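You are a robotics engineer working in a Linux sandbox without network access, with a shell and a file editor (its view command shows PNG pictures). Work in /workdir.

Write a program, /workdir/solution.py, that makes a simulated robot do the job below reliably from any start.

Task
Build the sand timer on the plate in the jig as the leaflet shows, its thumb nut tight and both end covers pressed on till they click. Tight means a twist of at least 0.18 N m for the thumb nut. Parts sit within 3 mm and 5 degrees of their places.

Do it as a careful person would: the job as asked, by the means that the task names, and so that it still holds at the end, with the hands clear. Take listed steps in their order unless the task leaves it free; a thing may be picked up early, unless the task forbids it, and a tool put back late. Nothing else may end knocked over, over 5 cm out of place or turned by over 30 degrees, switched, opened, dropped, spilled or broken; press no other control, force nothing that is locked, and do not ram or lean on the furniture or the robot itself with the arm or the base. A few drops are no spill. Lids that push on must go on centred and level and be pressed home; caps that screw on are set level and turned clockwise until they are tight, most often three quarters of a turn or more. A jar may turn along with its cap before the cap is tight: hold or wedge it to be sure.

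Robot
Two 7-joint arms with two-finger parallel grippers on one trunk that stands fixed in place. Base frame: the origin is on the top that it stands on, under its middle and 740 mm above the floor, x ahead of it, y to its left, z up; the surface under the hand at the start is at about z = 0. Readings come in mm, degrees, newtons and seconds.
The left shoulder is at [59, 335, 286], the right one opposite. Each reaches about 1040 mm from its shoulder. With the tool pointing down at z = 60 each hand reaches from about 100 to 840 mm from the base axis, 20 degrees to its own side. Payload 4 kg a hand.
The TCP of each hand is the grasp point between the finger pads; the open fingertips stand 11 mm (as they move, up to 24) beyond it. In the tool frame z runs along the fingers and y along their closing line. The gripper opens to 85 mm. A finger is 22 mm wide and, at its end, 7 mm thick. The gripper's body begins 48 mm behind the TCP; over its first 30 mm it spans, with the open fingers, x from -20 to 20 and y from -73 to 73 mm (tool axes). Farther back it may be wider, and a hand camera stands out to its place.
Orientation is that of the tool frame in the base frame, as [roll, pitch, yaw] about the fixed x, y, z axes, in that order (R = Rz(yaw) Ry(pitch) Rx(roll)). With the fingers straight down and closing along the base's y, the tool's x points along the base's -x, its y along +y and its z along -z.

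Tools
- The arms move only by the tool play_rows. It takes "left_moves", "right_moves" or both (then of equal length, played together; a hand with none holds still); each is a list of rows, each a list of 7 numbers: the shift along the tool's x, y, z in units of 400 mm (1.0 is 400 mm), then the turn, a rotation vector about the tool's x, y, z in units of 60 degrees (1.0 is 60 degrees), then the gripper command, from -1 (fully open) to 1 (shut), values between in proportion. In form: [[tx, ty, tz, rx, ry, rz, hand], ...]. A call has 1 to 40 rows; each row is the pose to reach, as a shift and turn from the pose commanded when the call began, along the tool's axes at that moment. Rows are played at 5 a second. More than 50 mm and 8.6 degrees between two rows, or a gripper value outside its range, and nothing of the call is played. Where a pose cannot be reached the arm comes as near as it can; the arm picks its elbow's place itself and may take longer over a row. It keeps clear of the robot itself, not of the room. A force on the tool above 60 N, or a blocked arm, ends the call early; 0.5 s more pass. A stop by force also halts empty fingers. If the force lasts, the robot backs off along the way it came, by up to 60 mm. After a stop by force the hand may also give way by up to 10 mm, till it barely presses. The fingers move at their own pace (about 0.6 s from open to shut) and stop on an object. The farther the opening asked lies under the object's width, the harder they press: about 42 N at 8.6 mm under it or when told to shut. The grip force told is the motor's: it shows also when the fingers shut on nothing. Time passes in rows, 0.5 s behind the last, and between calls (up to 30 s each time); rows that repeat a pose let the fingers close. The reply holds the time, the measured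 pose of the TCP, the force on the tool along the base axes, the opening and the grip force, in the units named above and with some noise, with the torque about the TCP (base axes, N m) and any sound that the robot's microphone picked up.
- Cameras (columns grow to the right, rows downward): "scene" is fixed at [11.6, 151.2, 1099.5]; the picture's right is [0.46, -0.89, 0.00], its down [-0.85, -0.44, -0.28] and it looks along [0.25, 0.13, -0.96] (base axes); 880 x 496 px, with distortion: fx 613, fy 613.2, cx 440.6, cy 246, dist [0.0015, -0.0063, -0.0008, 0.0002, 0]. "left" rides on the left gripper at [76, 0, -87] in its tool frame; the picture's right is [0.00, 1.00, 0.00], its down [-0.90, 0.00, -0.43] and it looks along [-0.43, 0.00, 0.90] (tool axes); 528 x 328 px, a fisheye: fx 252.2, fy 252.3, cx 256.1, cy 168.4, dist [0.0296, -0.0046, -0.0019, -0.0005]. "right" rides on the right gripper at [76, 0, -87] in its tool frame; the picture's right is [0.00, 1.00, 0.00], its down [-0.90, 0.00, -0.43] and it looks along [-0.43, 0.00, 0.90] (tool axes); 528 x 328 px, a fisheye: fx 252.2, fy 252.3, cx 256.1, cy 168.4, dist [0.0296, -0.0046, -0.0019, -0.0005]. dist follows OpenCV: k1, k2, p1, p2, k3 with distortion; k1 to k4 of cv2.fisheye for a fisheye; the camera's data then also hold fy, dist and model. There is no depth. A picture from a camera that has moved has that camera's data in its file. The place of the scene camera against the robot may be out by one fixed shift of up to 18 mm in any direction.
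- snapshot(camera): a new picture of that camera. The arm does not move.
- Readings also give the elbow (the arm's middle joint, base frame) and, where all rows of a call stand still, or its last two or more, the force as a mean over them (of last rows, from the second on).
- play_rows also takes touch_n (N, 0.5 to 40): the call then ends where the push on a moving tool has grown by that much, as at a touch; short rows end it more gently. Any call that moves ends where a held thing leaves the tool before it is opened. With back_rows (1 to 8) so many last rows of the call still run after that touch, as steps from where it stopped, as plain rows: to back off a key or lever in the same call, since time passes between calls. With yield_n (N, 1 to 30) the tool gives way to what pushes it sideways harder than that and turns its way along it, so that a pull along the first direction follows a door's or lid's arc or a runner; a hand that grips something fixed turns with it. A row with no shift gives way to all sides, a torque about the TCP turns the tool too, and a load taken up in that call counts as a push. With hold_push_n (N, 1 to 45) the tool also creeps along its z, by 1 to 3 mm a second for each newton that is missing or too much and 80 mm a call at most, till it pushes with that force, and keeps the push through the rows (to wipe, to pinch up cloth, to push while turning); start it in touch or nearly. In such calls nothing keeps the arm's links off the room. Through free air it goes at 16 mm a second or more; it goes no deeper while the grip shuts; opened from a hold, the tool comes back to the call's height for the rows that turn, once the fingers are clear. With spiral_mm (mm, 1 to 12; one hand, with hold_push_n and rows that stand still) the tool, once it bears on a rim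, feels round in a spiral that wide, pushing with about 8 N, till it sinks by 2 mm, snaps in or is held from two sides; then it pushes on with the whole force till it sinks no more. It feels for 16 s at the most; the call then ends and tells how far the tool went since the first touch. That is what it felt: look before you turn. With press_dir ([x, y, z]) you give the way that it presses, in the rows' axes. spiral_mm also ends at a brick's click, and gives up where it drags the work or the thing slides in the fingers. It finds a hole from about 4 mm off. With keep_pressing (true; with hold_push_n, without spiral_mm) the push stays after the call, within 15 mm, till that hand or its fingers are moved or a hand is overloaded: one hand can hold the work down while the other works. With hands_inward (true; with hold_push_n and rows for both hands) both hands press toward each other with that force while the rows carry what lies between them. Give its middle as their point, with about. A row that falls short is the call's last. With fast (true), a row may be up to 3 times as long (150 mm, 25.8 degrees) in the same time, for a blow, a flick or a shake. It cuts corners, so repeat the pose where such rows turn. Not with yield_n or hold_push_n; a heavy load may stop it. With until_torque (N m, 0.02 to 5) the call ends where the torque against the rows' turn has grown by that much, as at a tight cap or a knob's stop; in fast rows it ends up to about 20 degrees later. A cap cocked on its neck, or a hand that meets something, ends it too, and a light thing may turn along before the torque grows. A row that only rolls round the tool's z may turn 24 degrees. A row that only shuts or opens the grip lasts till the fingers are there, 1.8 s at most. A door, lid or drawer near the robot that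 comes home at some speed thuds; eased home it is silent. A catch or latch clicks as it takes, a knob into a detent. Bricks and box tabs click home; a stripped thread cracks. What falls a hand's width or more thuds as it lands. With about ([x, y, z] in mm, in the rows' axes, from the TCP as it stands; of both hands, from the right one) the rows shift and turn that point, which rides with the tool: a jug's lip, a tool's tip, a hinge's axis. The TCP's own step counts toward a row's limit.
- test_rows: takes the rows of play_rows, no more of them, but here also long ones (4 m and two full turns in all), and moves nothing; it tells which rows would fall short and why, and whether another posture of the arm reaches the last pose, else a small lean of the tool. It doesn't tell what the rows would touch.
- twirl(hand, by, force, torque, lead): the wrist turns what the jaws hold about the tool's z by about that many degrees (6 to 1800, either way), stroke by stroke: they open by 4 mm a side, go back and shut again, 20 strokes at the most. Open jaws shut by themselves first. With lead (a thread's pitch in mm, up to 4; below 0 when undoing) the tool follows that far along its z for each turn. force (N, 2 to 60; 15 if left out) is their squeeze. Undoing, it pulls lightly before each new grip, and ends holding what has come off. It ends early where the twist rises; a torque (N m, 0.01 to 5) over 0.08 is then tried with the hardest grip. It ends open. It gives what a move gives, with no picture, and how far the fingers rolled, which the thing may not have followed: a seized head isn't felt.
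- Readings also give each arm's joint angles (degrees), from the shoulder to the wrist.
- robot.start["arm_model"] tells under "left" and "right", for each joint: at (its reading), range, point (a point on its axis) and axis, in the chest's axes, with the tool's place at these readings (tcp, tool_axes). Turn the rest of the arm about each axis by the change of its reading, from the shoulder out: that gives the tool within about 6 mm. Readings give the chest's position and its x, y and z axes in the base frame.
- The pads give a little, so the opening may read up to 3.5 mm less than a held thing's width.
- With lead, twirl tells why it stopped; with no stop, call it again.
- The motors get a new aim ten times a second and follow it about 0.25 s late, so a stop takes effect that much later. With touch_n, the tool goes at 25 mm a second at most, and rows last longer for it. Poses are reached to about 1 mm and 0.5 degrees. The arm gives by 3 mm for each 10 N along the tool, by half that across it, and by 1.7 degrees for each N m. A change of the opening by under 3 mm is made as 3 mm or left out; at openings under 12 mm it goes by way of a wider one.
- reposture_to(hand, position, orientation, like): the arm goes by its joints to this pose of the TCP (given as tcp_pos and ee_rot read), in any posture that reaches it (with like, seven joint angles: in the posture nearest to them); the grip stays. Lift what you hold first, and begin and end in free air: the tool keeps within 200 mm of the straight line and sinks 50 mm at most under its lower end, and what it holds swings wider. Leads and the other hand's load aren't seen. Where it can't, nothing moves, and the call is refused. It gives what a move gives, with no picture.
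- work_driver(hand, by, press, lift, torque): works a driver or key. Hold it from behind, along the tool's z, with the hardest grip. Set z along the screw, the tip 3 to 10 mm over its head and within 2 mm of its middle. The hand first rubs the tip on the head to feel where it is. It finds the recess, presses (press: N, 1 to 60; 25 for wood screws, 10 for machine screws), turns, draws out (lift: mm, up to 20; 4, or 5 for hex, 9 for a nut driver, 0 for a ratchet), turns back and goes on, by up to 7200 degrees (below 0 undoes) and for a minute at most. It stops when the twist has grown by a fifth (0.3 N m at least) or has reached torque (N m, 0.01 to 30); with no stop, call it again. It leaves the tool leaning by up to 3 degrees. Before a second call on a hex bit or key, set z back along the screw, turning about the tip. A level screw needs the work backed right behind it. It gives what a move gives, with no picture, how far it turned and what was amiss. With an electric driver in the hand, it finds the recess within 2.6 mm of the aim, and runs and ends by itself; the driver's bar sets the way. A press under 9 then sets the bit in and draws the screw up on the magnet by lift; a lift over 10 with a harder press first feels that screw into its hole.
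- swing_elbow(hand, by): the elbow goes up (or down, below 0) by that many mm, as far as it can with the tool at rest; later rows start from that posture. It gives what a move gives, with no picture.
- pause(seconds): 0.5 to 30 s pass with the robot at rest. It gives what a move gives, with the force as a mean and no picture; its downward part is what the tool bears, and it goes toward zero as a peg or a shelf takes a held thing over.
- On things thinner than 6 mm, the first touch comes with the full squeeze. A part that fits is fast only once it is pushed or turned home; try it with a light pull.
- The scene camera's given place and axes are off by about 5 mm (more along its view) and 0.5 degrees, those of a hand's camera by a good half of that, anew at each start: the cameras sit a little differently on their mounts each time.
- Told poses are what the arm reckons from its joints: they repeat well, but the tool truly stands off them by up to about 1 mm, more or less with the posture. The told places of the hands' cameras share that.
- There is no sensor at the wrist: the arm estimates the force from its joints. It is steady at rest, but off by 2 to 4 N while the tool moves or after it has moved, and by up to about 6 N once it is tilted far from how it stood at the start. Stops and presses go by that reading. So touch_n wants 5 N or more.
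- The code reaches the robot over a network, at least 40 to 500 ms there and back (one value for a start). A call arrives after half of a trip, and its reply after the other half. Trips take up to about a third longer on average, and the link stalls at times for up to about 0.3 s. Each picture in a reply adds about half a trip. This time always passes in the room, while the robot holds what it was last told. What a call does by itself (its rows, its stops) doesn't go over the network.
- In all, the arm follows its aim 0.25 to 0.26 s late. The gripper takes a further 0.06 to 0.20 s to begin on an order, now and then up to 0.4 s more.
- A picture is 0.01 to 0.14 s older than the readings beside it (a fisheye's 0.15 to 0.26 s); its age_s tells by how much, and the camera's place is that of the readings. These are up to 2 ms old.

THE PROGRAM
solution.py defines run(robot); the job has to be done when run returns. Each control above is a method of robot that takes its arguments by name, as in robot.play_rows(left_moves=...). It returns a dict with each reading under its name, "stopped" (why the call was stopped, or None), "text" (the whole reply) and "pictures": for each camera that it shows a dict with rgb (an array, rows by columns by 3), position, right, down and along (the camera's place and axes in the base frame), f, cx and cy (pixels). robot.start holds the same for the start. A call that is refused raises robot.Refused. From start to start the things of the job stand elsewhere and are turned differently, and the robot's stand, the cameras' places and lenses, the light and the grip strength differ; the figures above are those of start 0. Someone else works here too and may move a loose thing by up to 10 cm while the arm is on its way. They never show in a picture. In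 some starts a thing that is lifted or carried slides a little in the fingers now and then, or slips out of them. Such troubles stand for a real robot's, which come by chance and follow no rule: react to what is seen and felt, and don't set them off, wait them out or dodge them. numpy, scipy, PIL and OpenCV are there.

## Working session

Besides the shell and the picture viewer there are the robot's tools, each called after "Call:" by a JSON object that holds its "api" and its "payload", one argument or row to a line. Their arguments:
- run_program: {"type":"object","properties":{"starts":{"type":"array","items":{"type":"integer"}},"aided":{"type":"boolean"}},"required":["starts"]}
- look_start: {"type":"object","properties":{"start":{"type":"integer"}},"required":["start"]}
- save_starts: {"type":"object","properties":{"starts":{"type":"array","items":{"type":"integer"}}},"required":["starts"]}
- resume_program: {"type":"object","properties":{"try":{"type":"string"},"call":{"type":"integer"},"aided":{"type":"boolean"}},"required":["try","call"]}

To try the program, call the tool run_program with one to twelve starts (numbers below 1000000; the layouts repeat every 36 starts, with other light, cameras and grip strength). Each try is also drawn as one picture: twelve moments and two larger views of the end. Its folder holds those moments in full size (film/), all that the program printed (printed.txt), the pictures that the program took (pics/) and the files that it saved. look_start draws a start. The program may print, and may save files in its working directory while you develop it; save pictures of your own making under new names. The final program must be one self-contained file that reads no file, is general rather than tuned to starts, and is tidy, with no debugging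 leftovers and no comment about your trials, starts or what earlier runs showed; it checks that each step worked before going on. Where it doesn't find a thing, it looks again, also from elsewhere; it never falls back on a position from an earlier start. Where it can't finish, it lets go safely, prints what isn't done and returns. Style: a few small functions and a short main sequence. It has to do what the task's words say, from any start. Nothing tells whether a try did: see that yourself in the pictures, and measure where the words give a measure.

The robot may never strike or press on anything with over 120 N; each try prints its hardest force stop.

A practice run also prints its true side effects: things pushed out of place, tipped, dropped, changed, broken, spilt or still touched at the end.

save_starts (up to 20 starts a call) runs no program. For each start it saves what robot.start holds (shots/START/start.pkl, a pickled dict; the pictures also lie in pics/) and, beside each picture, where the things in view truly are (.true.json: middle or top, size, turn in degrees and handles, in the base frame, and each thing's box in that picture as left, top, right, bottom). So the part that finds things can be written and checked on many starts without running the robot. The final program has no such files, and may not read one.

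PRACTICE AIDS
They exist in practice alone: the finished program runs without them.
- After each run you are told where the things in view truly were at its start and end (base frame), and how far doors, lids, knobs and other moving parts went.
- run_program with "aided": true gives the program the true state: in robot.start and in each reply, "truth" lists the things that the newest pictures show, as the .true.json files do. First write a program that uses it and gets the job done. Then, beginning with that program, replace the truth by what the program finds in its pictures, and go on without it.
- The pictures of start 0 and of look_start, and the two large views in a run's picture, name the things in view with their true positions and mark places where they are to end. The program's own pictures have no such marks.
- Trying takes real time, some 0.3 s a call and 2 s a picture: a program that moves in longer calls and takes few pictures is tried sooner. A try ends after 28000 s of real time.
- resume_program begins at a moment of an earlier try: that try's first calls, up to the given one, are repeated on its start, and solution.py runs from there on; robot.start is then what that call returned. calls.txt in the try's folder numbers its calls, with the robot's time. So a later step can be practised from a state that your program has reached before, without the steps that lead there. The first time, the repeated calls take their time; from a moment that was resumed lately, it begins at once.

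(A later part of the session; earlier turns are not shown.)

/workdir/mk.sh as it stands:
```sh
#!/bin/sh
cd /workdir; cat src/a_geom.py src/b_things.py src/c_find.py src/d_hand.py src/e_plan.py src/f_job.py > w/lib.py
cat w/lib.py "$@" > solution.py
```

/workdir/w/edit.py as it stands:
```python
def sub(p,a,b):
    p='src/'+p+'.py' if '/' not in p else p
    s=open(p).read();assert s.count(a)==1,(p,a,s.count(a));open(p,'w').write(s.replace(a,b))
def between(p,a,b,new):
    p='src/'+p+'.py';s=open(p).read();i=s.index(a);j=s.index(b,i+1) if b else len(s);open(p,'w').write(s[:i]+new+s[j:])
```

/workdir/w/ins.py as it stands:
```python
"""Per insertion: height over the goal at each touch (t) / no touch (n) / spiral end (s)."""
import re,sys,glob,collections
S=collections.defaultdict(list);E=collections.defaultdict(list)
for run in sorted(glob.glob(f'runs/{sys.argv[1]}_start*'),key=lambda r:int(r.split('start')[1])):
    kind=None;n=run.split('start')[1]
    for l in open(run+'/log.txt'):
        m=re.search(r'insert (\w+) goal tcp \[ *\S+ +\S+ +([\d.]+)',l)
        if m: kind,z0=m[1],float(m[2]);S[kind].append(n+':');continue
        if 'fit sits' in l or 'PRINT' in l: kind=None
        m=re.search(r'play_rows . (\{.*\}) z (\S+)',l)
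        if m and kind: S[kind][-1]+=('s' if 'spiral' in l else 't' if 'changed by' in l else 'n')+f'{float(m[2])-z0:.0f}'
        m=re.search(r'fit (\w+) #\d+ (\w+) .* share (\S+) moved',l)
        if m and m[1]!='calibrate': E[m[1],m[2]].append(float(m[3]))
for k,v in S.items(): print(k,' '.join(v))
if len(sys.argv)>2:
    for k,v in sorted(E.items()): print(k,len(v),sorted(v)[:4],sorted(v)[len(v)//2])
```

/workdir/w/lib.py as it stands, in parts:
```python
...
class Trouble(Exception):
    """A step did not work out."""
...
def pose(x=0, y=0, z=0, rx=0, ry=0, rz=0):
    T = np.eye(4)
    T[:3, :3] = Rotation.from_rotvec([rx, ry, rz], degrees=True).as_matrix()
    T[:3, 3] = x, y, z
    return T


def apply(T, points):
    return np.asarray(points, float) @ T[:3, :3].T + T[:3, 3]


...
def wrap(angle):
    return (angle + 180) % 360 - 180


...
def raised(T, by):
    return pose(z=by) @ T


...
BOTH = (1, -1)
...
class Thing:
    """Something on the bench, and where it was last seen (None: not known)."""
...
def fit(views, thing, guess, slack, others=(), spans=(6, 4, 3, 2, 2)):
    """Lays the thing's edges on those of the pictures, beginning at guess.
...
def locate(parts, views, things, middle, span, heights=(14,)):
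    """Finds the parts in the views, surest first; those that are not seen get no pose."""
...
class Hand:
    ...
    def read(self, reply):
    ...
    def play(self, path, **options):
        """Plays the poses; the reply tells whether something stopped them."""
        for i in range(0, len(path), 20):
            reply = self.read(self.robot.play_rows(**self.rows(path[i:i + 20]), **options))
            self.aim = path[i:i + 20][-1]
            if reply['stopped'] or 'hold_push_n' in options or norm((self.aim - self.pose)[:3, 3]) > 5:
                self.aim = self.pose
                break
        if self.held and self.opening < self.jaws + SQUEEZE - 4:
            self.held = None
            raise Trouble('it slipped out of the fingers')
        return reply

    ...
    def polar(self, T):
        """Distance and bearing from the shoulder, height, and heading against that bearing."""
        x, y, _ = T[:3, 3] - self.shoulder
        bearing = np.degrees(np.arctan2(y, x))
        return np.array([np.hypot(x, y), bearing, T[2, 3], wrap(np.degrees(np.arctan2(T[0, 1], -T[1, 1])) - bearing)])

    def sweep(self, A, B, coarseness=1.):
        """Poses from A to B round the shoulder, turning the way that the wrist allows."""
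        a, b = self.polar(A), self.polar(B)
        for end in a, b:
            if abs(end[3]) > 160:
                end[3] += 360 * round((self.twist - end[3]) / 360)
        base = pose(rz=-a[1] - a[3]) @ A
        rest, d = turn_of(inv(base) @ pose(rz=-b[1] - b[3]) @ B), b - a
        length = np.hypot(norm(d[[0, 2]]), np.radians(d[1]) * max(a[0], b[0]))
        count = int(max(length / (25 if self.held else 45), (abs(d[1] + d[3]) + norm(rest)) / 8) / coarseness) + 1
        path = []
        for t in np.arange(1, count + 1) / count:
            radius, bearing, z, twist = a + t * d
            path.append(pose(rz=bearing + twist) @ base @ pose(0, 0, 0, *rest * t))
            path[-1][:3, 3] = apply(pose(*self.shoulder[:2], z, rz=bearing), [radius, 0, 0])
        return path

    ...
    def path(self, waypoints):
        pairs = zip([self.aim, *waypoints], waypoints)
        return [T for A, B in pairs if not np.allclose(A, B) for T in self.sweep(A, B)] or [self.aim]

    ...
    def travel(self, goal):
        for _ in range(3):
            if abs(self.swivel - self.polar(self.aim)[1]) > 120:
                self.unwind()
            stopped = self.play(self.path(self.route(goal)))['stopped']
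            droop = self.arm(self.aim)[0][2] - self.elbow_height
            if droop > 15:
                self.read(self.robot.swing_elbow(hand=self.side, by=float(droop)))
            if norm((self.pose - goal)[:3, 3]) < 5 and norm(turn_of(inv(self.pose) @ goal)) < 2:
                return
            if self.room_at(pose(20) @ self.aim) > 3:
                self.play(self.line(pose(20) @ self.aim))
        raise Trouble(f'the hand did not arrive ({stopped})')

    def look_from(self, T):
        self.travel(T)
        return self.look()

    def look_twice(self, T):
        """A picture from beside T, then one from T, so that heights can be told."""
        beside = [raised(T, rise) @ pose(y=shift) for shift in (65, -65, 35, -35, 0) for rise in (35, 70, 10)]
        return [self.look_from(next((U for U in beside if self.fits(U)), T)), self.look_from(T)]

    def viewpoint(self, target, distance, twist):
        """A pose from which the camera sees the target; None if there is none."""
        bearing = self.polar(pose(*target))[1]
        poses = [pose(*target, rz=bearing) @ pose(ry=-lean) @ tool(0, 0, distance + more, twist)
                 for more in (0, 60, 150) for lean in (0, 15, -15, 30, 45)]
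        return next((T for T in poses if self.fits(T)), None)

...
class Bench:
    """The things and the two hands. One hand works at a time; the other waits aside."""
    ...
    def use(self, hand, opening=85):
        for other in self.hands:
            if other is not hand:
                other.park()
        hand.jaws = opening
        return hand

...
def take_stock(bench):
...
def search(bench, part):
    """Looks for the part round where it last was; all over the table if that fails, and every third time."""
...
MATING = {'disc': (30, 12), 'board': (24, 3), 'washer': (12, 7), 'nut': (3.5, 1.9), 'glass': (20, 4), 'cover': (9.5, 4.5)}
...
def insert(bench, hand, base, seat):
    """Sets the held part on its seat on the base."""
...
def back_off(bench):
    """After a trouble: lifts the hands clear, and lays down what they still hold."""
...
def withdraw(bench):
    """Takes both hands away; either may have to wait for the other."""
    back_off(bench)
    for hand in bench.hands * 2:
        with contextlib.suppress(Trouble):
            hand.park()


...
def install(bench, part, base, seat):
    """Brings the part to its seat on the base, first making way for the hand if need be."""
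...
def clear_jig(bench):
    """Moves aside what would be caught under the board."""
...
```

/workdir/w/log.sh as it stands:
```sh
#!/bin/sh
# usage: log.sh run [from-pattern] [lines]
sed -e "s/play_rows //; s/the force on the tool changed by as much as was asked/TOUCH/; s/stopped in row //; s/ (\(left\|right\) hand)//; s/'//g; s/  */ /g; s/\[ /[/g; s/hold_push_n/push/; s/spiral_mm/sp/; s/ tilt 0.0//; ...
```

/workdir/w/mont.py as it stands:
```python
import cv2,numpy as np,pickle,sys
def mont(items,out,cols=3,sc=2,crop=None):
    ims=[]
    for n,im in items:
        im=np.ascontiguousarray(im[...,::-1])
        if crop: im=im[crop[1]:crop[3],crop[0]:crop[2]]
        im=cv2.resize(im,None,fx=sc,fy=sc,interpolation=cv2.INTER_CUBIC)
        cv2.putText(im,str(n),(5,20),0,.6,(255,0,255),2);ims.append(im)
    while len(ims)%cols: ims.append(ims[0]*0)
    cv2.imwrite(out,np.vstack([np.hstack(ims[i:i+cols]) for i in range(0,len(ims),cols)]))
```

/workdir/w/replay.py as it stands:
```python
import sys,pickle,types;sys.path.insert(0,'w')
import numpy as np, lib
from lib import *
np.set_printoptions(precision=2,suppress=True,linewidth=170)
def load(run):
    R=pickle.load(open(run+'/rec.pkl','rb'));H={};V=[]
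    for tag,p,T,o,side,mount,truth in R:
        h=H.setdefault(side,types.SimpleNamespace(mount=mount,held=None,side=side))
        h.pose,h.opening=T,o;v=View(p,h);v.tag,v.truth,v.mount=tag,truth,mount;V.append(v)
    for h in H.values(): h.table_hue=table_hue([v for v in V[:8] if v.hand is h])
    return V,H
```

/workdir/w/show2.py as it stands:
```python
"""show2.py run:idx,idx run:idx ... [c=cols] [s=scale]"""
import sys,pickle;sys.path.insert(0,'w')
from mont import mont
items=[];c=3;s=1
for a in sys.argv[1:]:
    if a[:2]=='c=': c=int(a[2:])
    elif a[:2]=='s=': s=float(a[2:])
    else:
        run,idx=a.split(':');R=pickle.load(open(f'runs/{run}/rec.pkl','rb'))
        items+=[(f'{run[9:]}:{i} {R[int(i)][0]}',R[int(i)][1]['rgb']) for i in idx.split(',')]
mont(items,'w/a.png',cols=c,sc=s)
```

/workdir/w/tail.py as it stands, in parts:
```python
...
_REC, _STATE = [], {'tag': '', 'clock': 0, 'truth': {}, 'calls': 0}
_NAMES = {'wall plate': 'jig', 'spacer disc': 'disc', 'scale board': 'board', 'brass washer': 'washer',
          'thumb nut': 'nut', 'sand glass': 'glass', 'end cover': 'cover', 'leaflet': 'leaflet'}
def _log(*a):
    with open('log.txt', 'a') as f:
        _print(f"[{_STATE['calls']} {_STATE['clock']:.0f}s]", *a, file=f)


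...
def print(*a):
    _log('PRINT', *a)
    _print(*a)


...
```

Call:
{"api": "run_program", "payload": {
  "starts": [25,26,27,28,32,33,34,35,14,30,7,18],
  "aided": true
}}

```text
start 25: the program ran to its end; ended at 2187 s after 1082 calls; force stops 0; side effects: none; picture: runs/023_start25/film.png
truly, at the start (base frame, mm): spacer disc middle [185.0, 358.0, 16.0], turned -90.0 degrees; brass washer middle [185.0, 292.0, 15.0], turned -90.0 degrees; scale board middle [352.0, 545.0, 25.0], turned 110.0 degrees; sand glass middle [303.0, -91.0, 9.0], turned -56.0 degrees; thumb nut middle [70.0, 167.0, 6.0], turned 45.0 degrees; end cover middle [87.0, 57.0, 9.0], turned -67.0 degrees; end cover middle [291.0, -139.0, 9.0], turned -126.0 degrees; leaflet middle [545.0, 192.0, 133.0], turned -90.0 degrees; wall plate middle [320.0, 210.0, 34.0], turned -90.0 degrees
truly, at the end (base frame, mm): spacer disc middle [321.0, 210.0, 29.0], turned 88.0 degrees; brass washer middle [185.0, 292.0, 15.0], turned -90.0 degrees; scale board middle [281.0, 207.0, 52.0], turned -115.0 degrees; sand glass middle [303.0, -91.0, 9.0], turned -56.0 degrees; thumb nut middle [70.0, 167.0, 6.0], turned 45.0 degrees; end cover middle [87.0, 57.0, 9.0], turned -67.0 degrees; end cover middle [291.0, -139.0, 9.0], turned -126.0 degrees
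disc: it slipped out of the fingers; looking again
board: it slipped out of the fingers; looking again
board: it could not be taken; looking again
board: it could not be taken; looking again
board: it could not be taken; looking again
board: it could not be taken; looking again
board: it could not be taken; looking again
Stopped: the board could not be handled. Not done: scale board, washer, thumb nut on the stud, thumb nut tight, sand glass, first cover, second cover, covers pressed home

start 26: the program ran to its end; ended at 877 s after 403 calls; force stops 0; side effects: none; picture: runs/023_start26/film.png
truly, at the start (base frame, mm): spacer disc middle [184.0, 315.0, 16.0], turned -87.0 degrees; brass washer middle [185.0, 242.0, 15.0], turned -90.0 degrees; scale board middle [389.0, 420.0, 25.0], turned -2.0 degrees; sand glass middle [258.0, -41.0, 12.0], turned -45.0 degrees; thumb nut middle [238.0, 344.0, 6.0], turned 166.0 degrees; end cover middle [414.0, -39.0, 9.0], turned -68.0 degrees; end cover middle [238.0, -187.0, 9.0], turned 33.0 degrees; leaflet middle [569.0, 138.0, 133.0], turned -92.0 degrees; wall plate middle [320.0, 160.0, 34.0], turned -90.0 degrees
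truly, at the end (base frame, mm): scale board middle [320.0, 160.0, 57.0], turned -90.0 degrees; sand glass middle [320.0, 159.0, 71.0], turned -90.0 degrees; thumb nut middle [320.0, 160.0, 52.0], turned 112.0 degrees; end cover middle [321.0, 37.0, 80.0], turned -90.0 degrees; end cover middle [320.0, 283.0, 80.0], turned 90.0 degrees
board: it slipped out of the fingers; looking again
board: it slipped out of the fingers; looking again

start 27: the program ran to its end; ended at 480 s after 290 calls; force stops 0; side effects: none; picture: runs/023_start27/film.png
truly, at the start (base frame, mm): spacer disc middle [235.0, 208.0, 16.0], turned -90.0 degrees; brass washer middle [235.0, 142.0, 15.0], turned -90.0 degrees; scale board middle [274.0, 379.0, 25.0], turned 45.0 degrees; sand glass middle [258.0, -68.0, 17.0], turned -176.0 degrees; thumb nut middle [344.0, -129.0, 6.0], turned 161.0 degrees; end cover middle [506.0, -133.0, 9.0], turned 104.0 degrees; end cover middle [272.0, -255.0, 9.0], turned -75.0 degrees; leaflet middle [580.0, 128.0, 133.0], turned -91.0 degrees; wall plate middle [370.0, 60.0, 34.0], turned -90.0 degrees
truly, at the end (base frame, mm): brass washer middle [370.0, 60.0, 46.0], turned -60.0 degrees; scale board middle [370.0, 61.0, 57.0], turned -90.0 degrees; sand glass middle [169.0, -90.0, 9.0], turned 90.0 degrees; thumb nut middle [370.0, 60.0, 56.0], turned -119.0 degrees; end cover middle [506.0, -133.0, 9.0], turned 104.0 degrees; end cover middle [272.0, -255.0, 9.0], turned -75.0 degrees; wall plate middle [370.0, 60.0, 34.0], turned -91.0 degrees; leaflet middle [580.0, 128.0, 133.0], turned -91.0 degrees
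Stopped: 407.0701373479834 is not a number from -400 to 400. Not done: thumb nut tight, sand glass, first cover, second cover, covers pressed home

start 28: the program ran to its end; ended at 541 s after 251 calls; force stops 0; side effects: none; picture: runs/023_start28/film.png
truly, at the start (base frame, mm): spacer disc middle [185.0, 158.0, 16.0], turned -90.0 degrees; brass washer middle [185.0, 92.0, 15.0], turned -90.0 degrees; scale board middle [338.0, 232.0, 25.0], turned 175.0 degrees; sand glass middle [227.0, -187.0, 17.0], turned -157.0 degrees; thumb nut middle [113.0, 232.0, 6.0], turned -27.0 degrees; end cover middle [35.0, -97.0, 9.0], turned -43.0 degrees; end cover middle [280.0, -304.0, 9.0], turned -26.0 degrees; leaflet middle [551.0, -60.0, 133.0], turned -100.0 degrees; wall plate middle [320.0, 10.0, 34.0], turned -90.0 degrees
truly, at the end (base frame, mm): brass washer middle [319.0, 10.0, 46.0], turned -45.0 degrees; scale board middle [320.0, 10.0, 57.0], turned -90.0 degrees; sand glass middle [359.0, -290.0, 9.0], turned -60.0 degrees; thumb nut middle [320.0, 10.0, 56.0], turned 100.0 degrees; end cover middle [35.0, -97.0, 9.0], turned -43.0 degrees; end cover middle [280.0, -304.0, 9.0], turned -26.0 degrees; wall plate middle [320.0, 10.0, 34.0], turned -91.0 degrees; leaflet middle [551.0, -60.0, 133.0], turned -100.0 degrees
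Stopped: 407.4794756289573 is not a number from -400 to 400. Not done: thumb nut tight, sand glass, first cover, second cover, covers pressed home

start 32: the program ran to its end; ended at 693 s after 364 calls; force stops 0; side effects: none; picture: runs/023_start32/film.png
truly, at the start (base frame, mm): spacer disc middle [235.0, 308.0, 16.0], turned -90.0 degrees; brass washer middle [235.0, 242.0, 15.0], turned -90.0 degrees; scale board middle [302.0, 481.0, 25.0], turned -56.0 degrees; sand glass middle [418.0, -119.0, 9.0], turned 71.0 degrees; thumb nut middle [143.0, -86.0, 6.0], turned -156.0 degrees; end cover middle [320.0, -57.0, 9.0], turned 72.0 degrees; end cover middle [316.0, -147.0, 9.0], turned -79.0 degrees; wall plate middle [370.0, 160.0, 34.0], turned -90.0 degrees; leaflet middle [640.0, 172.0, 133.0], turned -89.0 degrees
truly, at the end (base frame, mm): scale board middle [370.0, 160.0, 57.0], turned -90.0 degrees; sand glass middle [370.0, 160.0, 71.0], turned 90.0 degrees; thumb nut middle [370.0, 160.0, 52.0], turned -137.0 degrees; end cover middle [371.0, 37.0, 80.0], turned 90.0 degrees; end cover middle [370.0, 283.0, 80.0], turned -89.0 degrees

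start 33: the program ran to its end; ended at 578 s after 314 calls; force stops 0; side effects: none; picture: runs/023_start33/film.png
truly, at the start (base frame, mm): spacer disc middle [235.0, 208.0, 16.0], turned -90.0 degrees; brass washer middle [235.0, 142.0, 15.0], turned -90.0 degrees; scale board middle [341.0, 357.0, 25.0], turned -18.0 degrees; sand glass middle [393.0, -265.0, 9.0], turned -112.0 degrees; thumb nut middle [115.0, -155.0, 6.0], turned -53.0 degrees; end cover middle [367.0, -158.0, 9.0], turned -74.0 degrees; end cover middle [475.0, -192.0, 9.0], turned 32.0 degrees; wall plate middle [370.0, 60.0, 34.0], turned -90.0 degrees; leaflet middle [620.0, 143.0, 133.0], turned -90.0 degrees
truly, at the end (base frame, mm): brass washer middle [370.0, 60.0, 46.0], turned -60.0 degrees; scale board middle [370.0, 60.0, 57.0], turned -90.0 degrees; sand glass middle [393.0, -265.0, 9.0], turned -112.0 degrees; thumb nut middle [370.0, 60.0, 56.0], turned 55.0 degrees; end cover middle [367.0, -158.0, 9.0], turned -74.0 degrees; end cover middle [475.0, -192.0, 9.0], turned 32.0 degrees; wall plate middle [370.0, 60.0, 34.0], turned -91.0 degrees; leaflet middle [620.0, 143.0, 133.0], turned -90.0 degrees
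disc: it slipped out of the fingers; looking again
board: it slipped out of the fingers; looking again
nut: it slipped out of the fingers; looking again
Stopped: 407.8713799872029 is not a number from -400 to 400. Not done: thumb nut tight, sand glass, first cover, second cover, covers pressed home

start 34: the program ran to its end; ended at 807 s after 398 calls; force stops 0; side effects: none; picture: runs/023_start34/film.png
truly, at the start (base frame, mm): spacer disc middle [235.0, 308.0, 16.0], turned -90.0 degrees; brass washer middle [235.0, 242.0, 15.0], turned -90.0 degrees; scale board middle [378.0, 518.0, 25.0], turned 61.0 degrees; sand glass middle [371.0, 2.0, 19.0], turned -29.0 degrees; thumb nut middle [282.0, 303.0, 6.0], turned -88.0 degrees; end cover middle [220.0, 120.0, 9.0], turned 105.0 degrees; end cover middle [394.0, -211.0, 9.0], turned -40.0 degrees; wall plate middle [370.0, 160.0, 34.0], turned -90.0 degrees; leaflet middle [653.0, 71.0, 133.0], turned -90.0 degrees
truly, at the end (base frame, mm): scale board middle [370.0, 160.0, 57.0], turned -90.0 degrees; sand glass middle [370.0, 160.0, 71.0], turned -90.0 degrees; thumb nut middle [370.0, 160.0, 52.0], turned -62.0 degrees; end cover middle [370.0, 283.0, 80.0], turned 90.0 degrees; end cover middle [370.0, 37.0, 80.0], turned -90.0 degrees

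start 35: the program ran to its end; ended at 443 s after 278 calls; force stops 0; side effects: none; picture: runs/023_start35/film.png
truly, at the start (base frame, mm): spacer disc middle [392.0, -65.0, 16.0], turned 0.0 degrees; brass washer middle [458.0, -65.0, 15.0], turned 0.0 degrees; scale board middle [455.0, -196.0, 25.0], turned -179.0 degrees; sand glass middle [686.0, 135.0, 9.0], turned -5.0 degrees; thumb nut middle [569.0, -116.0, 6.0], turned -90.0 degrees; end cover middle [730.0, 37.0, 9.0], turned -109.0 degrees; end cover middle [801.0, 61.0, 9.0], turned -11.0 degrees; wall plate middle [540.0, 70.0, 34.0], turned 0.0 degrees; leaflet middle [647.0, 330.0, 133.0], turned -11.0 degrees
truly, at the end (base frame, mm): brass washer middle [540.0, 70.0, 46.0], turned 44.0 degrees; scale board middle [540.0, 70.0, 57.0], turned 180.0 degrees; sand glass middle [686.0, 135.0, 9.0], turned -5.0 degrees; thumb nut middle [540.0, 70.0, 56.0], turned -4.0 degrees; end cover middle [730.0, 37.0, 9.0], turned -109.0 degrees; end cover middle [801.0, 61.0, 9.0], turned -11.0 degrees; wall plate middle [540.0, 70.0, 34.0], turned -1.0 degrees; leaflet middle [647.0, 330.0, 133.0], turned -11.0 degrees
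nut: the hand did not arrive (None); looking again
nut: the hand did not arrive (None); looking again
nut: the hand did not arrive (None); looking again
nut: the hand did not arrive (None); looking again
nut: the hand did not arrive (None); looking again
nut: the hand did not arrive (None); looking again
Stopped: the nut could not be handled. Not done: thumb nut tight, sand glass, first cover, second cover, covers pressed home

start 14: the program ran to its end; ended at 443 s after 230 calls; force stops 0; side effects: none; picture: runs/023_start14/film.png
truly, at the start (base frame, mm): spacer disc middle [392.0, -65.0, 16.0], turned 0.0 degrees; brass washer middle [455.0, -59.0, 15.0], turned 1.0 degrees; scale board middle [218.0, 47.0, 25.0], turned -72.0 degrees; sand glass middle [691.0, 120.0, 19.0], turned -103.0 degrees; thumb nut middle [504.0, -9.0, 6.0], turned -132.0 degrees; end cover middle [549.0, -89.0, 9.0], turned 144.0 degrees; end cover middle [876.0, -121.0, 9.0], turned 127.0 degrees; leaflet middle [423.0, 354.0, 133.0], turned -2.0 degrees; wall plate middle [540.0, 70.0, 34.0], turned 0.0 degrees
truly, at the end (base frame, mm): spacer disc middle [540.0, 69.0, 29.0], turned 30.0 degrees; brass washer middle [455.0, -59.0, 15.0], turned 1.0 degrees; scale board middle [540.0, 92.0, 74.0], turned 179.0 degrees; sand glass middle [750.0, 140.0, 9.0], turned -60.0 degrees; thumb nut middle [504.0, -9.0, 6.0], turned -132.0 degrees; end cover middle [549.0, -89.0, 9.0], turned 144.0 degrees; end cover middle [876.0, -121.0, 9.0], turned 127.0 degrees
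board: it slipped out of the fingers; looking again
Stopped: the board is not to be seen. Not done: scale board, washer, thumb nut on the stud, thumb nut tight, sand glass, first cover, second cover, covers pressed home

start 30: the program ran to its end; ended at 706 s after 382 calls; force stops 0; side effects: none; picture: runs/023_start30/film.png
truly, at the start (base frame, mm): spacer disc middle [447.0, -116.0, 16.0], turned 2.0 degrees; brass washer middle [508.0, -115.0, 15.0], turned 0.0 degrees; scale board middle [311.0, -141.0, 25.0], turned 106.0 degrees; sand glass middle [638.0, -147.0, 9.0], turned 180.0 degrees; thumb nut middle [403.0, 91.0, 6.0], turned -144.0 degrees; end cover middle [749.0, -195.0, 9.0], turned 98.0 degrees; end cover middle [846.0, 93.0, 9.0], turned 4.0 degrees; leaflet middle [639.0, 284.0, 133.0], turned -7.0 degrees; wall plate middle [590.0, 20.0, 34.0], turned 0.0 degrees
truly, at the end (base frame, mm): scale board middle [590.0, 20.0, 57.0], turned 180.0 degrees; sand glass middle [591.0, 20.0, 71.0], turned 180.0 degrees; thumb nut middle [590.0, 20.0, 52.0], turned -150.0 degrees; end cover middle [467.0, 21.0, 80.0], turned 0.0 degrees; end cover middle [713.0, 20.0, 80.0], turned 0.0 degrees

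start 7: the program ran to its end; ended at 700 s after 357 calls; force stops 0; side effects: none; picture: runs/023_start7/film.png
truly, at the start (base frame, mm): spacer disc middle [185.0, 358.0, 16.0], turned -90.0 degrees; brass washer middle [185.0, 292.0, 15.0], turned -90.0 degrees; scale board middle [414.0, 565.0, 25.0], turned -137.0 degrees; sand glass middle [217.0, 198.0, 9.0], turned 92.0 degrees; thumb nut middle [89.0, 231.0, 6.0], turned -7.0 degrees; end cover middle [282.0, 0.0, 9.0], turned -51.0 degrees; end cover middle [301.0, -106.0, 9.0], turned -165.0 degrees; leaflet middle [576.0, 117.0, 133.0], turned -102.0 degrees; wall plate middle [320.0, 210.0, 34.0], turned -90.0 degrees
truly, at the end (base frame, mm): scale board middle [320.0, 210.0, 57.0], turned 90.0 degrees; sand glass middle [320.0, 209.0, 71.0], turned 90.0 degrees; thumb nut middle [320.0, 210.0, 52.0], turned 165.0 degrees; end cover middle [320.0, 87.0, 80.0], turned -90.0 degrees; end cover middle [320.0, 333.0, 80.0], turned -90.0 degrees

start 18: the program ran to its end; ended at 790 s after 389 calls; force stops 0; side effects: none; picture: runs/023_start18/film.png
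truly, at the start (base frame, mm): spacer disc middle [608.0, 65.0, 16.0], turned -180.0 degrees; brass washer middle [542.0, 65.0, 15.0], turned -180.0 degrees; scale board middle [744.0, 79.0, 25.0], turned 117.0 degrees; sand glass middle [290.0, -57.0, 19.0], turned 109.0 degrees; thumb nut middle [479.0, 113.0, 6.0], turned -40.0 degrees; end cover middle [353.0, 219.0, 9.0], turned -56.0 degrees; end cover middle [145.0, -35.0, 9.0], turned -4.0 degrees; leaflet middle [561.0, -297.0, 133.0], turned -180.0 degrees; wall plate middle [460.0, -70.0, 34.0], turned -180.0 degrees
truly, at the end (base frame, mm): scale board middle [461.0, -70.0, 57.0], turned -180.0 degrees; sand glass middle [461.0, -70.0, 71.0], turned 0.0 degrees; thumb nut middle [460.0, -70.0, 52.0], turned -74.0 degrees; end cover middle [338.0, -71.0, 80.0], turned -180.0 degrees; end cover middle [584.0, -69.0, 80.0], turned 1.0 degrees
```

```bash
cd /workdir && for s in 27 35 32 30; do echo == $s; n=$(grep -m1 -n twirl runs/023_start$s/joints.txt | cut -d: -f1); side=$(grep -m1 twirl runs/023_start$s/log.txt | awk '{print $4}'); sed -n "$((n-1)),$((n+5))p" runs/023_start$s/joints.txt | if [ $side = l ]; then cut -d']' -f1,2; else sed -e 's/^\([0-9]*\) \([a-z_]*\) \[[^]]*\] \[[^]]*\]/\1 \2/'; fi | sed 's/play_rows//'; done;  grep -H twirl runs/023_*/log.txt | sed -e "s/{'hand[^}]*}//; s/runs.023_//; s/.log.txt:[^]]*] *twirl//; s/F \[[^]]*\]//; s/the twist at the wrist rose to the//" | awk '{if($1!=p){printf "\n%s %s:",$1,$2};p=$1; printf " %s%s",$4,($7!=""?"("$7 $8 $9")":"")}'
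```

```text
== 27
267  [369.4, 59.6, 74.9] [47.5, 32.8, 9.0, 111.8, -7.9, 36.0, -82.4
268 twirl [369.7, 59.8, 72.3] [2.4, 52.1, -63.7, 110.8, 58.5, 57.0, 166.3
269  [369.7, 59.8, 72.3] [2.4, 52.1, -63.7, 110.8, 58.5, 57.0, 166.3
270  [369.5, 59.8, 73.8] [4.1, 98.0, -116.4, 110.3, 88.6, 117.3, 175.4
271  [369.1, 60.0, 114.4] [3.4, 90.8, -116.1, 108.2, 82.3, 114.9, 175.0
272  [378.5, 110.6, 145.7] [-3.2, 88.2, -120.3, 110.6, 76.8, 117.4, 175.6
273 swing_elbow [378.5, 110.1, 145.7] [-3.1, 88.1, -120.2, 110.5, 76.8, 117.4, 175.6
== 35
204  [539.7, 69.6, 75.3] [33.6, 45.6, 9.6, 83.2, -9.2, 52.1, -82.4
205 twirl [539.9, 69.7, 72.4] [2.8, 57.3, -51.3, 81.8, 47.6, 64.0, 166.5
206  [539.9, 69.7, 72.4] [2.8, 57.3, -51.3, 81.8, 47.6, 64.0, 166.5
207  [539.4, 69.7, 73.1] [-3.0, 89.4, -104.8, 81.8, 91.8, 104.9, 175.6
208 swing_elbow [539.5, 69.7, 73.4] [-2.9, 89.3, -104.8, 81.8, 91.8, 104.9, 175.5
209  [539.5, 69.7, 73.3] [-2.9, 89.3, -104.8, 81.8, 91.8, 104.9, 175.5
210 swing_elbow [539.5, 69.7, 73.3] [-2.9, 89.3, -104.8, 81.8, 91.8, 104.9, 175.5
== 32
213  [370.1, 160.1, 75.8] [48.6, 50.7, -17.3, 74.4, 15.8, 57.0, 78.8]
214 twirl [370.2, 159.6, 73.9] [76.2, 53.1, 36.7, 75.9, -32.6, 61.5, -167.8]
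215  [370.2, 159.6, 73.8] [76.2, 53.1, 36.7, 75.9, -32.6, 61.5, -167.8]
216  [370.0, 159.5, 74.0] [56.4, 49.5, -2.2, 74.6, 2.0, 56.1, -35.7]
217  [370.0, 159.2, 74.5] [41.4, 54.0, -32.6, 73.8, 30.1, 60.7, 69.9]
218 swing_elbow [369.6, 159.5, 74.8] [50.7, 50.3, -13.4, 74.3, 12.4, 56.9, 81.5]
219  [369.7, 159.5, 74.8] [50.6, 50.3, -13.5, 74.3, 12.5, 56.9, 81.4]
== 30
224  [589.4, 18.9, 75.4] [41.3, 54.7, 24.3, 66.0, -22.4, 63.7, -75.8
225 twirl [590.0, 20.0, 74.5] [12.8, 60.3, -41.4, 64.3, 38.5, 68.1, 157.4
226  [590.0, 20.0, 74.5] [12.8, 60.3, -41.4, 64.3, 38.5, 68.1, 157.4
227  [589.9, 20.1, 74.9] [27.2, 54.0, -6.3, 64.7, 5.5, 61.8, 17.8
228  [589.3, 19.5, 75.7] [39.4, 54.1, 19.8, 66.0, -18.1, 62.7, -78.8
229  [589.3, 20.1, 75.1] [39.4, 54.2, 19.8, 66.0, -18.0, 62.7, -78.7
230  [589.3, 20.0, 75.3] [39.4, 54.1, 19.8, 66.0, -18.0, 62.7, -78.7

start18 l: 72.8 73.6 74.8(torqueaskedfor)
start26 r: 71.8 73.3 74.7(torqueaskedfor)
start27 l: 72.3
start28 l: 72.9
start30 l: 74.5 73.8 75.3(torqueaskedfor)
start32 r: 73.9 73.6 74.8(torqueaskedfor)
start33 l: 73.6
start34 r: 73.4 72.4 75.2(torqueaskedfor)
start35 l: 72.4
start7 r: 74.8 73.1 75.1(torqueaskedfor)
```

```bash
cd /workdir && w/log.sh 023_start25 "picked disc" 34; echo; w/log.sh 023_start14 "picked board" 8; grep -h "left the tool" runs/023_*/log.txt /dev/null -H | sed -e 's/runs.//; s/.log.txt//; s/play_rows//' | cut -c1-150
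```

```text
[71 158s] picked disc right [-0. 0. 23.9] yaw 30 tilt 180 opening 40
[71 158s] insert disc goal tcp [320.1 210.5 50. ]
[75 164s] r {} z 92.8 F [0.1, -0.9, -0.2] w 28.1 3: the held thing left the tool 
[75 164s] PRINT disc: it slipped out of the fingers; looking again
[76 165s] SEARCH disc
[85 179s] locate disc [412.5 184.5 0.1] yaw 0
[91 185s] fit inspect #21 disc [413. 184.4 0.3] yaw 0 tilt 1 share 0.95 moved 0.9 ERR [-0. 0.4 0.3] -11
[91 185s] fit inspect #21 disc [413. 184.4 0.3] yaw 0 tilt 1 share 0.94 moved 0 ERR [-0. 0.4 0.3] -11
[91 185s] fit inspect #21 disc [413.2 184.2 -0. ] yaw 0 share 0.92 moved 0.2 ERR [0.2 0.2 -0. ] -11
[96 191s] r {touch_n: 6} z 24.2 F [-1, -0.8, -0.5] w 49 
[97 192s] r {push: 6} z 21.1 F [-0.9, -1.9, 6.7] w 49.7 
[99 195s] picked disc right [-0. -0. 23.9] yaw 165 tilt 180 opening 39.6
[99 195s] insert disc goal tcp [319.8 209.9 48.5]
[105 203s] fit regard_load #23 disc [320.6 210.6 63.4] yaw -104.9 tilt 4.5 share 0.47 moved 2.6 ERR [1.6 0.6 0.4] -10.9
[105 203s] fit insert #23 plate [320.3 209.8 -0. ] yaw -90.1 share 0.71 moved 0.5 ERR [0.3 -0.2 -12. ] -0.1
[110 210s] r {touch_n: 6} z 48.7 F [0.2, 0.2, 1.1] w 39.6 12: TOUCH 
[118 217s] fit sits #25 disc [320.5 209.5 26.5] yaw -105 tilt 1 share 0.89 moved 0.9 ERR [0.5 -0.5 0.5] -10
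[118 217s] fit sits #25 disc [320.5 209.5 26.5] yaw -105 tilt 1 share 0.95 moved 0 ERR [0.5 -0.5 0.5] -10
[118 217s] sits True
[127 235s] fit inspect #27 board [351.5 544.6 0.2] yaw 109.7 tilt 0.1 share 0.87 moved 1.2 ERR [-0.5 -0.4 0.2] -0.3
[127 235s] fit inspect #27 board [351.6 544.6 0.2] yaw 109.7 tilt 0.1 share 1.00 moved 0.1 ERR [-0.4 -0.4 0.2] -0.3
[127 235s] fit inspect #27 board [351.5 544.6 0. ] yaw 109.7 share 0.87 moved 0.1 ERR [-0.5 -0.4 0. ] -0.3
[132 241s] l {touch_n: 6} z 23.1 F [-0.1, 1, 1.1] w 61.2 
[134 243s] picked board left [0. 0. 23.4] yaw 0 tilt 180 opening 51.8
[134 243s] insert board goal tcp [320.3 210.1 55.3]
[139 255s] l {} z 101 F [0.8, 0.9, 1.2] w 40.3 4: the held thing left the tool 
[139 255s] PRINT board: it slipped out of the fingers; looking again
[140 256s] SEARCH board
[152 281s] locate board [287. 210.4 24. ] yaw 64.7 tilt 10.4
[158 292s] fit inspect #33 board [286.6 209.7 22.6] yaw 65.1 tilt 8.9 share 0.51 moved 5.8 ERR [5.6 2.7 17.6] 0.1
[158 292s] fit inspect #33 board [286.6 209.7 22.6] yaw 65.1 tilt 8.9 share 0.59 moved 0.2 ERR [5.6 2.7 17.6] 0.1
[158 292s] SEARCH board
[168 307s] locate board [286.7 210.4 23.8] yaw 65.1 tilt 10.5
[174 317s] fit inspect #38 board [287.2 210.1 22.5] yaw 65.4 tilt 9.5 share 0.49 moved 3.8 ERR [6.2 3.1 17.5] 0.4

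[131 219s] picked board right [0. 0. 23.4] yaw 0 tilt 180 opening 51.8
[131 219s] insert board goal tcp [538.6 69.4 54.7]
[135 226s] r {} z 98.2 F [0.2, -1.2, -2.9] w 40 4: the held thing left the tool 
[135 226s] PRINT board: it slipped out of the fingers; looking again
[136 227s] SEARCH board
[148 253s] locate board None
[174 299s] locate washer [454.4 -58.4 13. ] yaw 0
[174 299s] locate nut [503.1 -8.9 0.2] yaw 0
023_start14:[135 226s]     r {} z 98.2 F [0.2, -1.2, -2.9] w 40.0 stopped in row 4 (right hand): the held thing left the tool 
023_start25:[75 164s]     r {} z 92.8 F [0.1, -0.9, -0.2] w 28.1 stopped in row 3 (right hand): the held thing left the tool 
023_start25:[139 255s]     l {} z 101.0 F [0.8, 0.9, 1.2] w 40.3 stopped in row 4 (left hand): the held thing left the tool 
023_start26:[105 238s]     l {} z 119.2 F [0.0, 0.2, -0.4] w 40.4 stopped in row 4 (left hand): the held thing left the tool 
023_start26:[125 275s]     l {} z 50.4 F [-0.1, -0.4, -1.5] w 40.4 stopped in row 2 (left hand): the held thing left the tool 
023_start33:[76 169s]     r {} z 91.5 F [-1.2, 0.7, 0.4] w 28.1 stopped in row 3 (right hand): the held thing left the tool 
023_start33:[140 274s]     l {} z 100.1 F [0.9, 0.4, -1.3] w 40.3 stopped in row 6 (left hand): the held thing left the tool 
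023_start33:[231 412s]     l {} z 100.7 F [0.7, -1.4, 0.8] w 13.6 stopped in row 5 (left hand): the held thing left the tool 
```

```bash
cd /workdir && OMP_NUM_THREADS=1 python3 - <<'EOF'
import pickle
for run in '023_start14','023_start25':
    R=pickle.load(open(f'runs/{run}/rec.pkl','rb'))
    print(run,[(i,r[0]) for i,r in enumerate(R) if 22<i<36])
    print([t for t in R[33][6] or [] if 'board' in t['name']])
EOF
OMP_NUM_THREADS=1 python3 w/show2.py 023_start14:28,29,30 023_start25:29,30,33 c=3 s=1
```

```text
023_start14 [(23, 'sits'), (24, 'sits'), (25, 'inspect'), (26, 'inspect'), (27, 'insert'), (28, 'search'), (29, 'search'), (30, 'search'), (31, 'search'), (32, 'search'), (33, 'search'), (34, 'search'), (35, 'search')]
[{'name': 'scale board', 'centre': [540.0, 92.0, 74.0], 'size': [280.0, 52.0, 50.0], 'yaw': 179.0, 'tilt': 29, 'foot_top_z': [39.0, 108.0]}]
023_start25 [(23, 'insert'), (24, 'sits'), (25, 'sits'), (26, 'inspect'), (27, 'inspect'), (28, 'insert'), (29, 'search'), (30, 'search'), (31, 'search'), (32, 'inspect'), (33, 'inspect'), (34, 'search'), (35, 'search')]
[{'name': 'scale board', 'centre': [281.0, 207.0, 52.0], 'size': [280.0, 52.0, 50.0], 'yaw': -115.0, 'tilt': 14, 'foot_top_z': [5.0, 100.0]}]
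```

View /workdir/w/a.png

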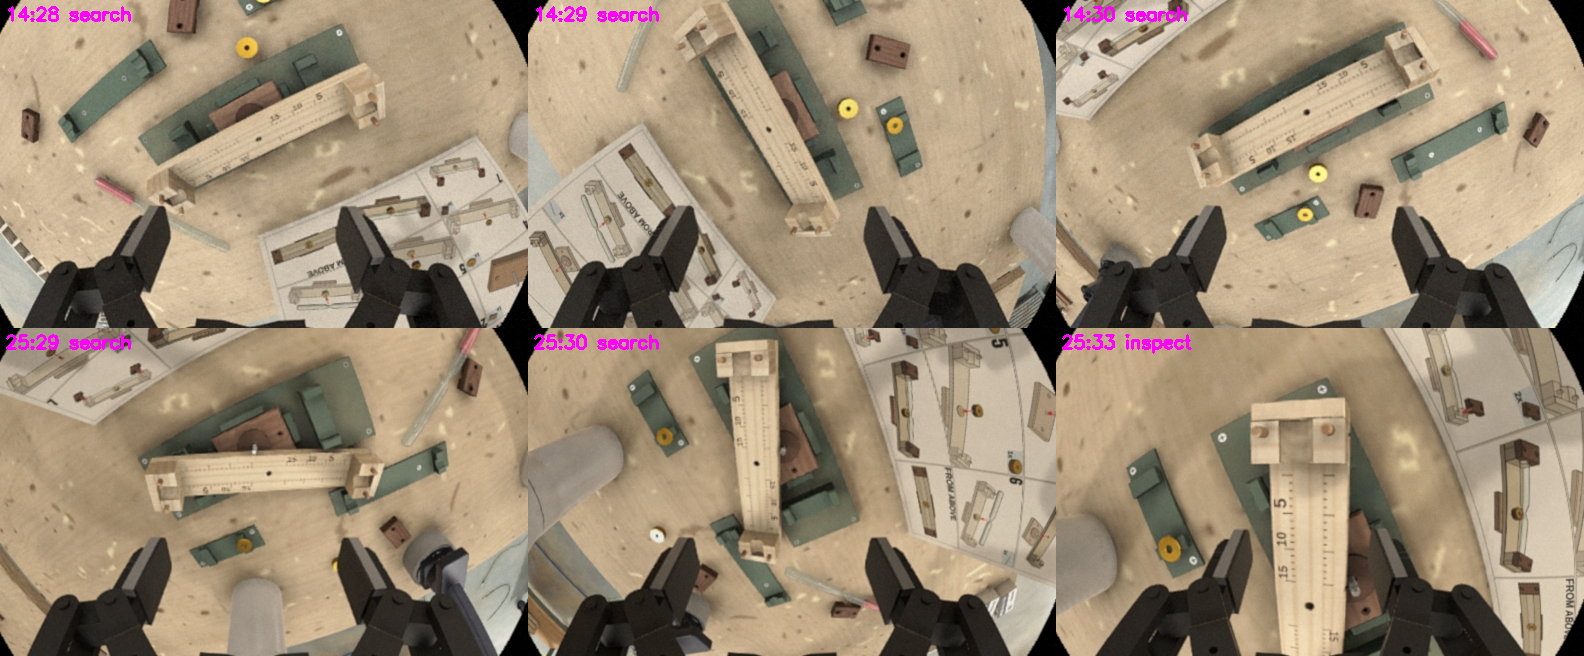

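```bash
cd /workdir && cat > w/t11.py <<'EOF'
import sys,re,glob,pickle;sys.path.insert(0,'w')
from replay import *
from multiprocessing import Pool
def P(m,k): return pose(*np.array(m.group(k).split(),float),rz=float(m.group(k+1)))
def one(run):
    V,H=load(run);out=[]
    for v in V: v.hand.mount=v.mount
    L=open(run+'/log.txt').read().split('\n')
    prev=None
    for a,b in zip(L,L[1:]):
        c=re.search(r'fit calibrate #\d+ jig \[(.*?)\] yaw (\S+)',b)
        if c: prev=P(c,1)
        m=re.search(r'fit regard_load #(\d+) (\w+) \[(.*?)\] yaw (\S+)',a); n=re.search(r'fit insert #(\d+) (\w+) \[(.*?)\] yaw (\S+)',b)
        if not(m and n): continue
        i=int(m.group(1)); part=Thing(m.group(2)); part.pose=P(m,3); base=Thing(n.group(2)); two=P(n,3)
        jig,plate=Thing('jig'),Thing('plate'); jig.pose=plate.pose=two if base.kind=='plate' else prev
        seat=np.r_[(inv(two)@part.pose)[:2,3]*(part.kind=='cover'),0]
        row=[]
        for thing in base,jig if base.kind=='plate' else base:
            T,s,_=fit(V[i:i+1],thing,two@pose(.7,-.7,rz=.2),[2,2,.02,.02,.02,1],[part]+([jig,plate] if base.kind=='plate' else []),(6,4,3,2,2))
            row+=[*(apply(inv(two)@T,seat)-seat)[:2],s]
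        out.append((part.kind,row))
    return out
with Pool(2) as p: R=sum(p.map(one,sorted(glob.glob('runs/018_*')+glob.glob('runs/020_*')+glob.glob('runs/023_*'))),[])
for kind in MATING:
    A=np.array([r for k,r in R if k==kind]); print(kind,len(A))
    for j in (0,3) if kind in('disc','board') else (0,):
        d=norm(A[:,j:j+2],axis=1); print('   err',np.percentile(d,[50,90,100]),'share',np.percentile(A[:,j+2],[0,10,50]))
EOF
OMP_NUM_THREADS=1 python3 w/t11.py; OMP_NUM_THREADS=1 python3 w/ins.py 023 | tail -30
```

```text
disc 35
   err [0.09 0.44 1.82] share [0.65 0.69 0.84]
   err [0.46 0.62 0.92] share [0.7  0.74 0.8 ]
board 38
   err [0.99 0.99 0.99] share [0. 0. 0.]
   err [0.59 1.01 1.64] share [0.   0.57 0.93]
washer 30
   err [0.13 0.23 0.31] share [0.62 0.68 0.73]
nut 29
   err [0.14 0.21 0.29] share [0.67 0.68 0.74]
glass 23
   err [0.16 0.39 0.58] share [0.63 0.7  0.77]
cover 46
   err [0.25 0.55 0.75] share [0.   0.65 0.76]
disc 7:n0 14:t0 18:n0 25:n43 25:t0 26:t26s-0 27:t-0 28:t1 30:n0 32:t-0 33:n42 33:t-1 34:t-0 35:t-0
board 7:t5s-0 14:n44 18:t2 25:n46 26:n62 26:t-0 27:t0 28:t0 30:t-0 32:t3 33:n43 33:t0 34:t-0 35:t5s-0
washer 7:t1 18:t2 26:t2 27:t1 28:t1 30:t2 32:t1 33:t1 34:t0 35:n1
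nut 7:t0 18:t2 26:t0 27:t-0 28:t0 30:t-0 32:t0 33:n21 33:t0 34:t1 35:t0
glass 7:t-0 18:n-1 26:t-0 30:t-1 32:n-1 34:t0
cover 7:n-0 7:t9s0 18:t9s-0 18:t10s0 26:t8s-0 26:n2 30:t9s0 30:t9s0 32:n-0 32:t9s-0 34:t0 34:t9s0
```

```bash
cd /workdir && python3 - <<'EOF'
import sys
sys.path.insert(0,'w')
from edit import *
sub('f_job','by=1800','by=720')
sub('d_hand','''        beside = [raised(T, rise) @ pose(y=shift) for shift in (65, -65, 35, -35, 0) for rise in (35, 70, 10)]
''','''        near = np.copysign(1, (inv(T) @ self.aim)[1, 3])
        beside = [raised(T, rise) @ pose(y=shift * side * near)
                  for shift in (65, 35, 0) for rise in (10, 35, 70) for side in BOTH]
''')
sub('d_hand','''        for end in a, b:
            if abs(end[3]) > 160:
''','''        for end in a, b:
            if abs(end[3]) > 160 or abs(self.twist) > 160 and abs(wrap(end[3] - self.polar(self.aim)[3])) < 20:
''')
sub('d_hand',"by=float(droop))","by=float(min(droop, 400)))")
EOF
cat > w/drop.py <<'EOF'


# ---- drop lab
import random
_DROP = {'at': None, 'left': {}}
_play0, _pick1 = Hand.play, pick


def _play(self, path, **o):
    if self.held and _DROP['at'] is not None and not o:
        P = np.array([T[:3, 3] for T in [self.aim, *path]])
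        run = np.cumsum(norm(np.diff(P, axis=0), axis=1))
        k = int(np.searchsorted(run, _DROP['at']))
        if k < len(path):
            part, jaws = self.held, self.jaws
            _DROP['at'] = None
            _DROP['left'][part] -= 1
            if k > 15:
                _play0(self, path[:k - 5])
                path, k = path[k - 5:], 5
            path = path[:k + 3] + [path[:k + 3][-1]] * 2
            rows = self.rows(path)
            for row in rows[self.side + '_moves'][max(k - 1, 0):]:
                row[6] = max(-1., row[6] - 24 / 42.5)
            self.held = None
            self.read(self.robot.play_rows(**rows))
            self.aim = self.pose
            part.pose = path[k] @ self.hold
            self.robot.pause(seconds=2)
            _log('DROP', part.kind, 'from', part.pose[:3, 3], 'in jig', (inv(_DROP['bench']['jig'].pose) @ part.pose)[:2, 3])
            _DROP['last'] = part
            raise Trouble('dropped')
        _DROP['at'] -= run[-1]
    return _play0(self, path, **o)


def pick(hand, part, grasp, width):
    _DROP['at'] = None
    if _DROP['left'].get(part, 0) > 0:
        d = norm((part.pose - _DROP['bench']['jig'].pose)[:2, 3]) - 90 * (part.kind == 'cover')
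        _DROP['at'] = random.uniform(.1, 1) * (max(d, 0) + 90)
    _pick1(hand, part, grasp, width)


Hand.play = _play
_look0 = Hand.look


def _look(self):
    view = _look0(self)
    part = _DROP.pop('last', None)
    if part:
        for t in _STATE['truth'] or []:
            if _NAMES.get(t['name']) == part.kind:
                _log('LANDED', f'#{len(_REC) - 1}', part.kind, t['centre'], 'tilt', t.get('tilt'), t['foot_top_z'], 'in jig',
                     apply(inv(_DROP['bench']['jig'].pose), t['centre'])[:2].round())
    return view


Hand.look = _look
EOF
cat > w/lab1.py <<'EOF'


def _run0(robot):
    bench = _DROP['bench'] = Bench(robot)
    random.seed(int(robot.start['left_tcp_pos'][0] * 10))
    plate, board, nut = bench['plate'], bench['board'], bench['nut']
    covers = [thing for thing in bench.things if thing.kind == 'cover']
    take_stock(bench)
    clear_jig(bench)
    first = random.random() < .35
    steps = [(bench['disc'], plate, pose(z=26), 3 * first), (board, plate, pose(z=32), 5 * first)]
    if not first:
        steps += [(bench['washer'], board, pose(z=12), 2), (nut, board, pose(z=20.7), 2), (bench['glass'], board, pose(z=39), 2),
                  (covers[0], board, pose(123, 0, 40.2), 2), (covers[1], board, pose(-123, 0, 40.2), 2)]
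    for part, base, seat, n in steps:
        _DROP['left'][part] = n
        for k in range(n + 2):
            try:
                install(bench, part, base, seat)
                break
            except Trouble as trouble:
                _log(part.kind, trouble)
                back_off(bench)
                try:
                    search(bench, part)
                except Trouble:
                    break
        if not part.fixed:
            print('gave up', part.kind)
            if part is board:
                break
    withdraw(bench)


def search(bench, part):
    part.searches += 1
    _log('SEARCH', part.kind)
    if part.searches > 5 or part.pose is None:
        raise Trouble('enough')
    old, _STATE['tag'] = _STATE['tag'], 'search'
    middle = part.pose[:3, 3] * [1, 1, 0]
    hand = bench.use(min(bench.hands, key=lambda hand: abs(hand.polar(part.pose)[0] - 450)))
    poses = [hand.viewpoint(middle, 240, twist) for twist in (-90, 0, 90)]
    locate([part], [hand.look_from(T) for T in poses if T is not None], bench.things, middle, 200, (14, 55))
    _STATE['tag'] = old
    if part.pose is None:
        raise Trouble('not seen')
EOF
./mk.sh w/tail.py w/drop.py w/lab1.py && python3 -c "import solution"
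```

```text
(no output)
```

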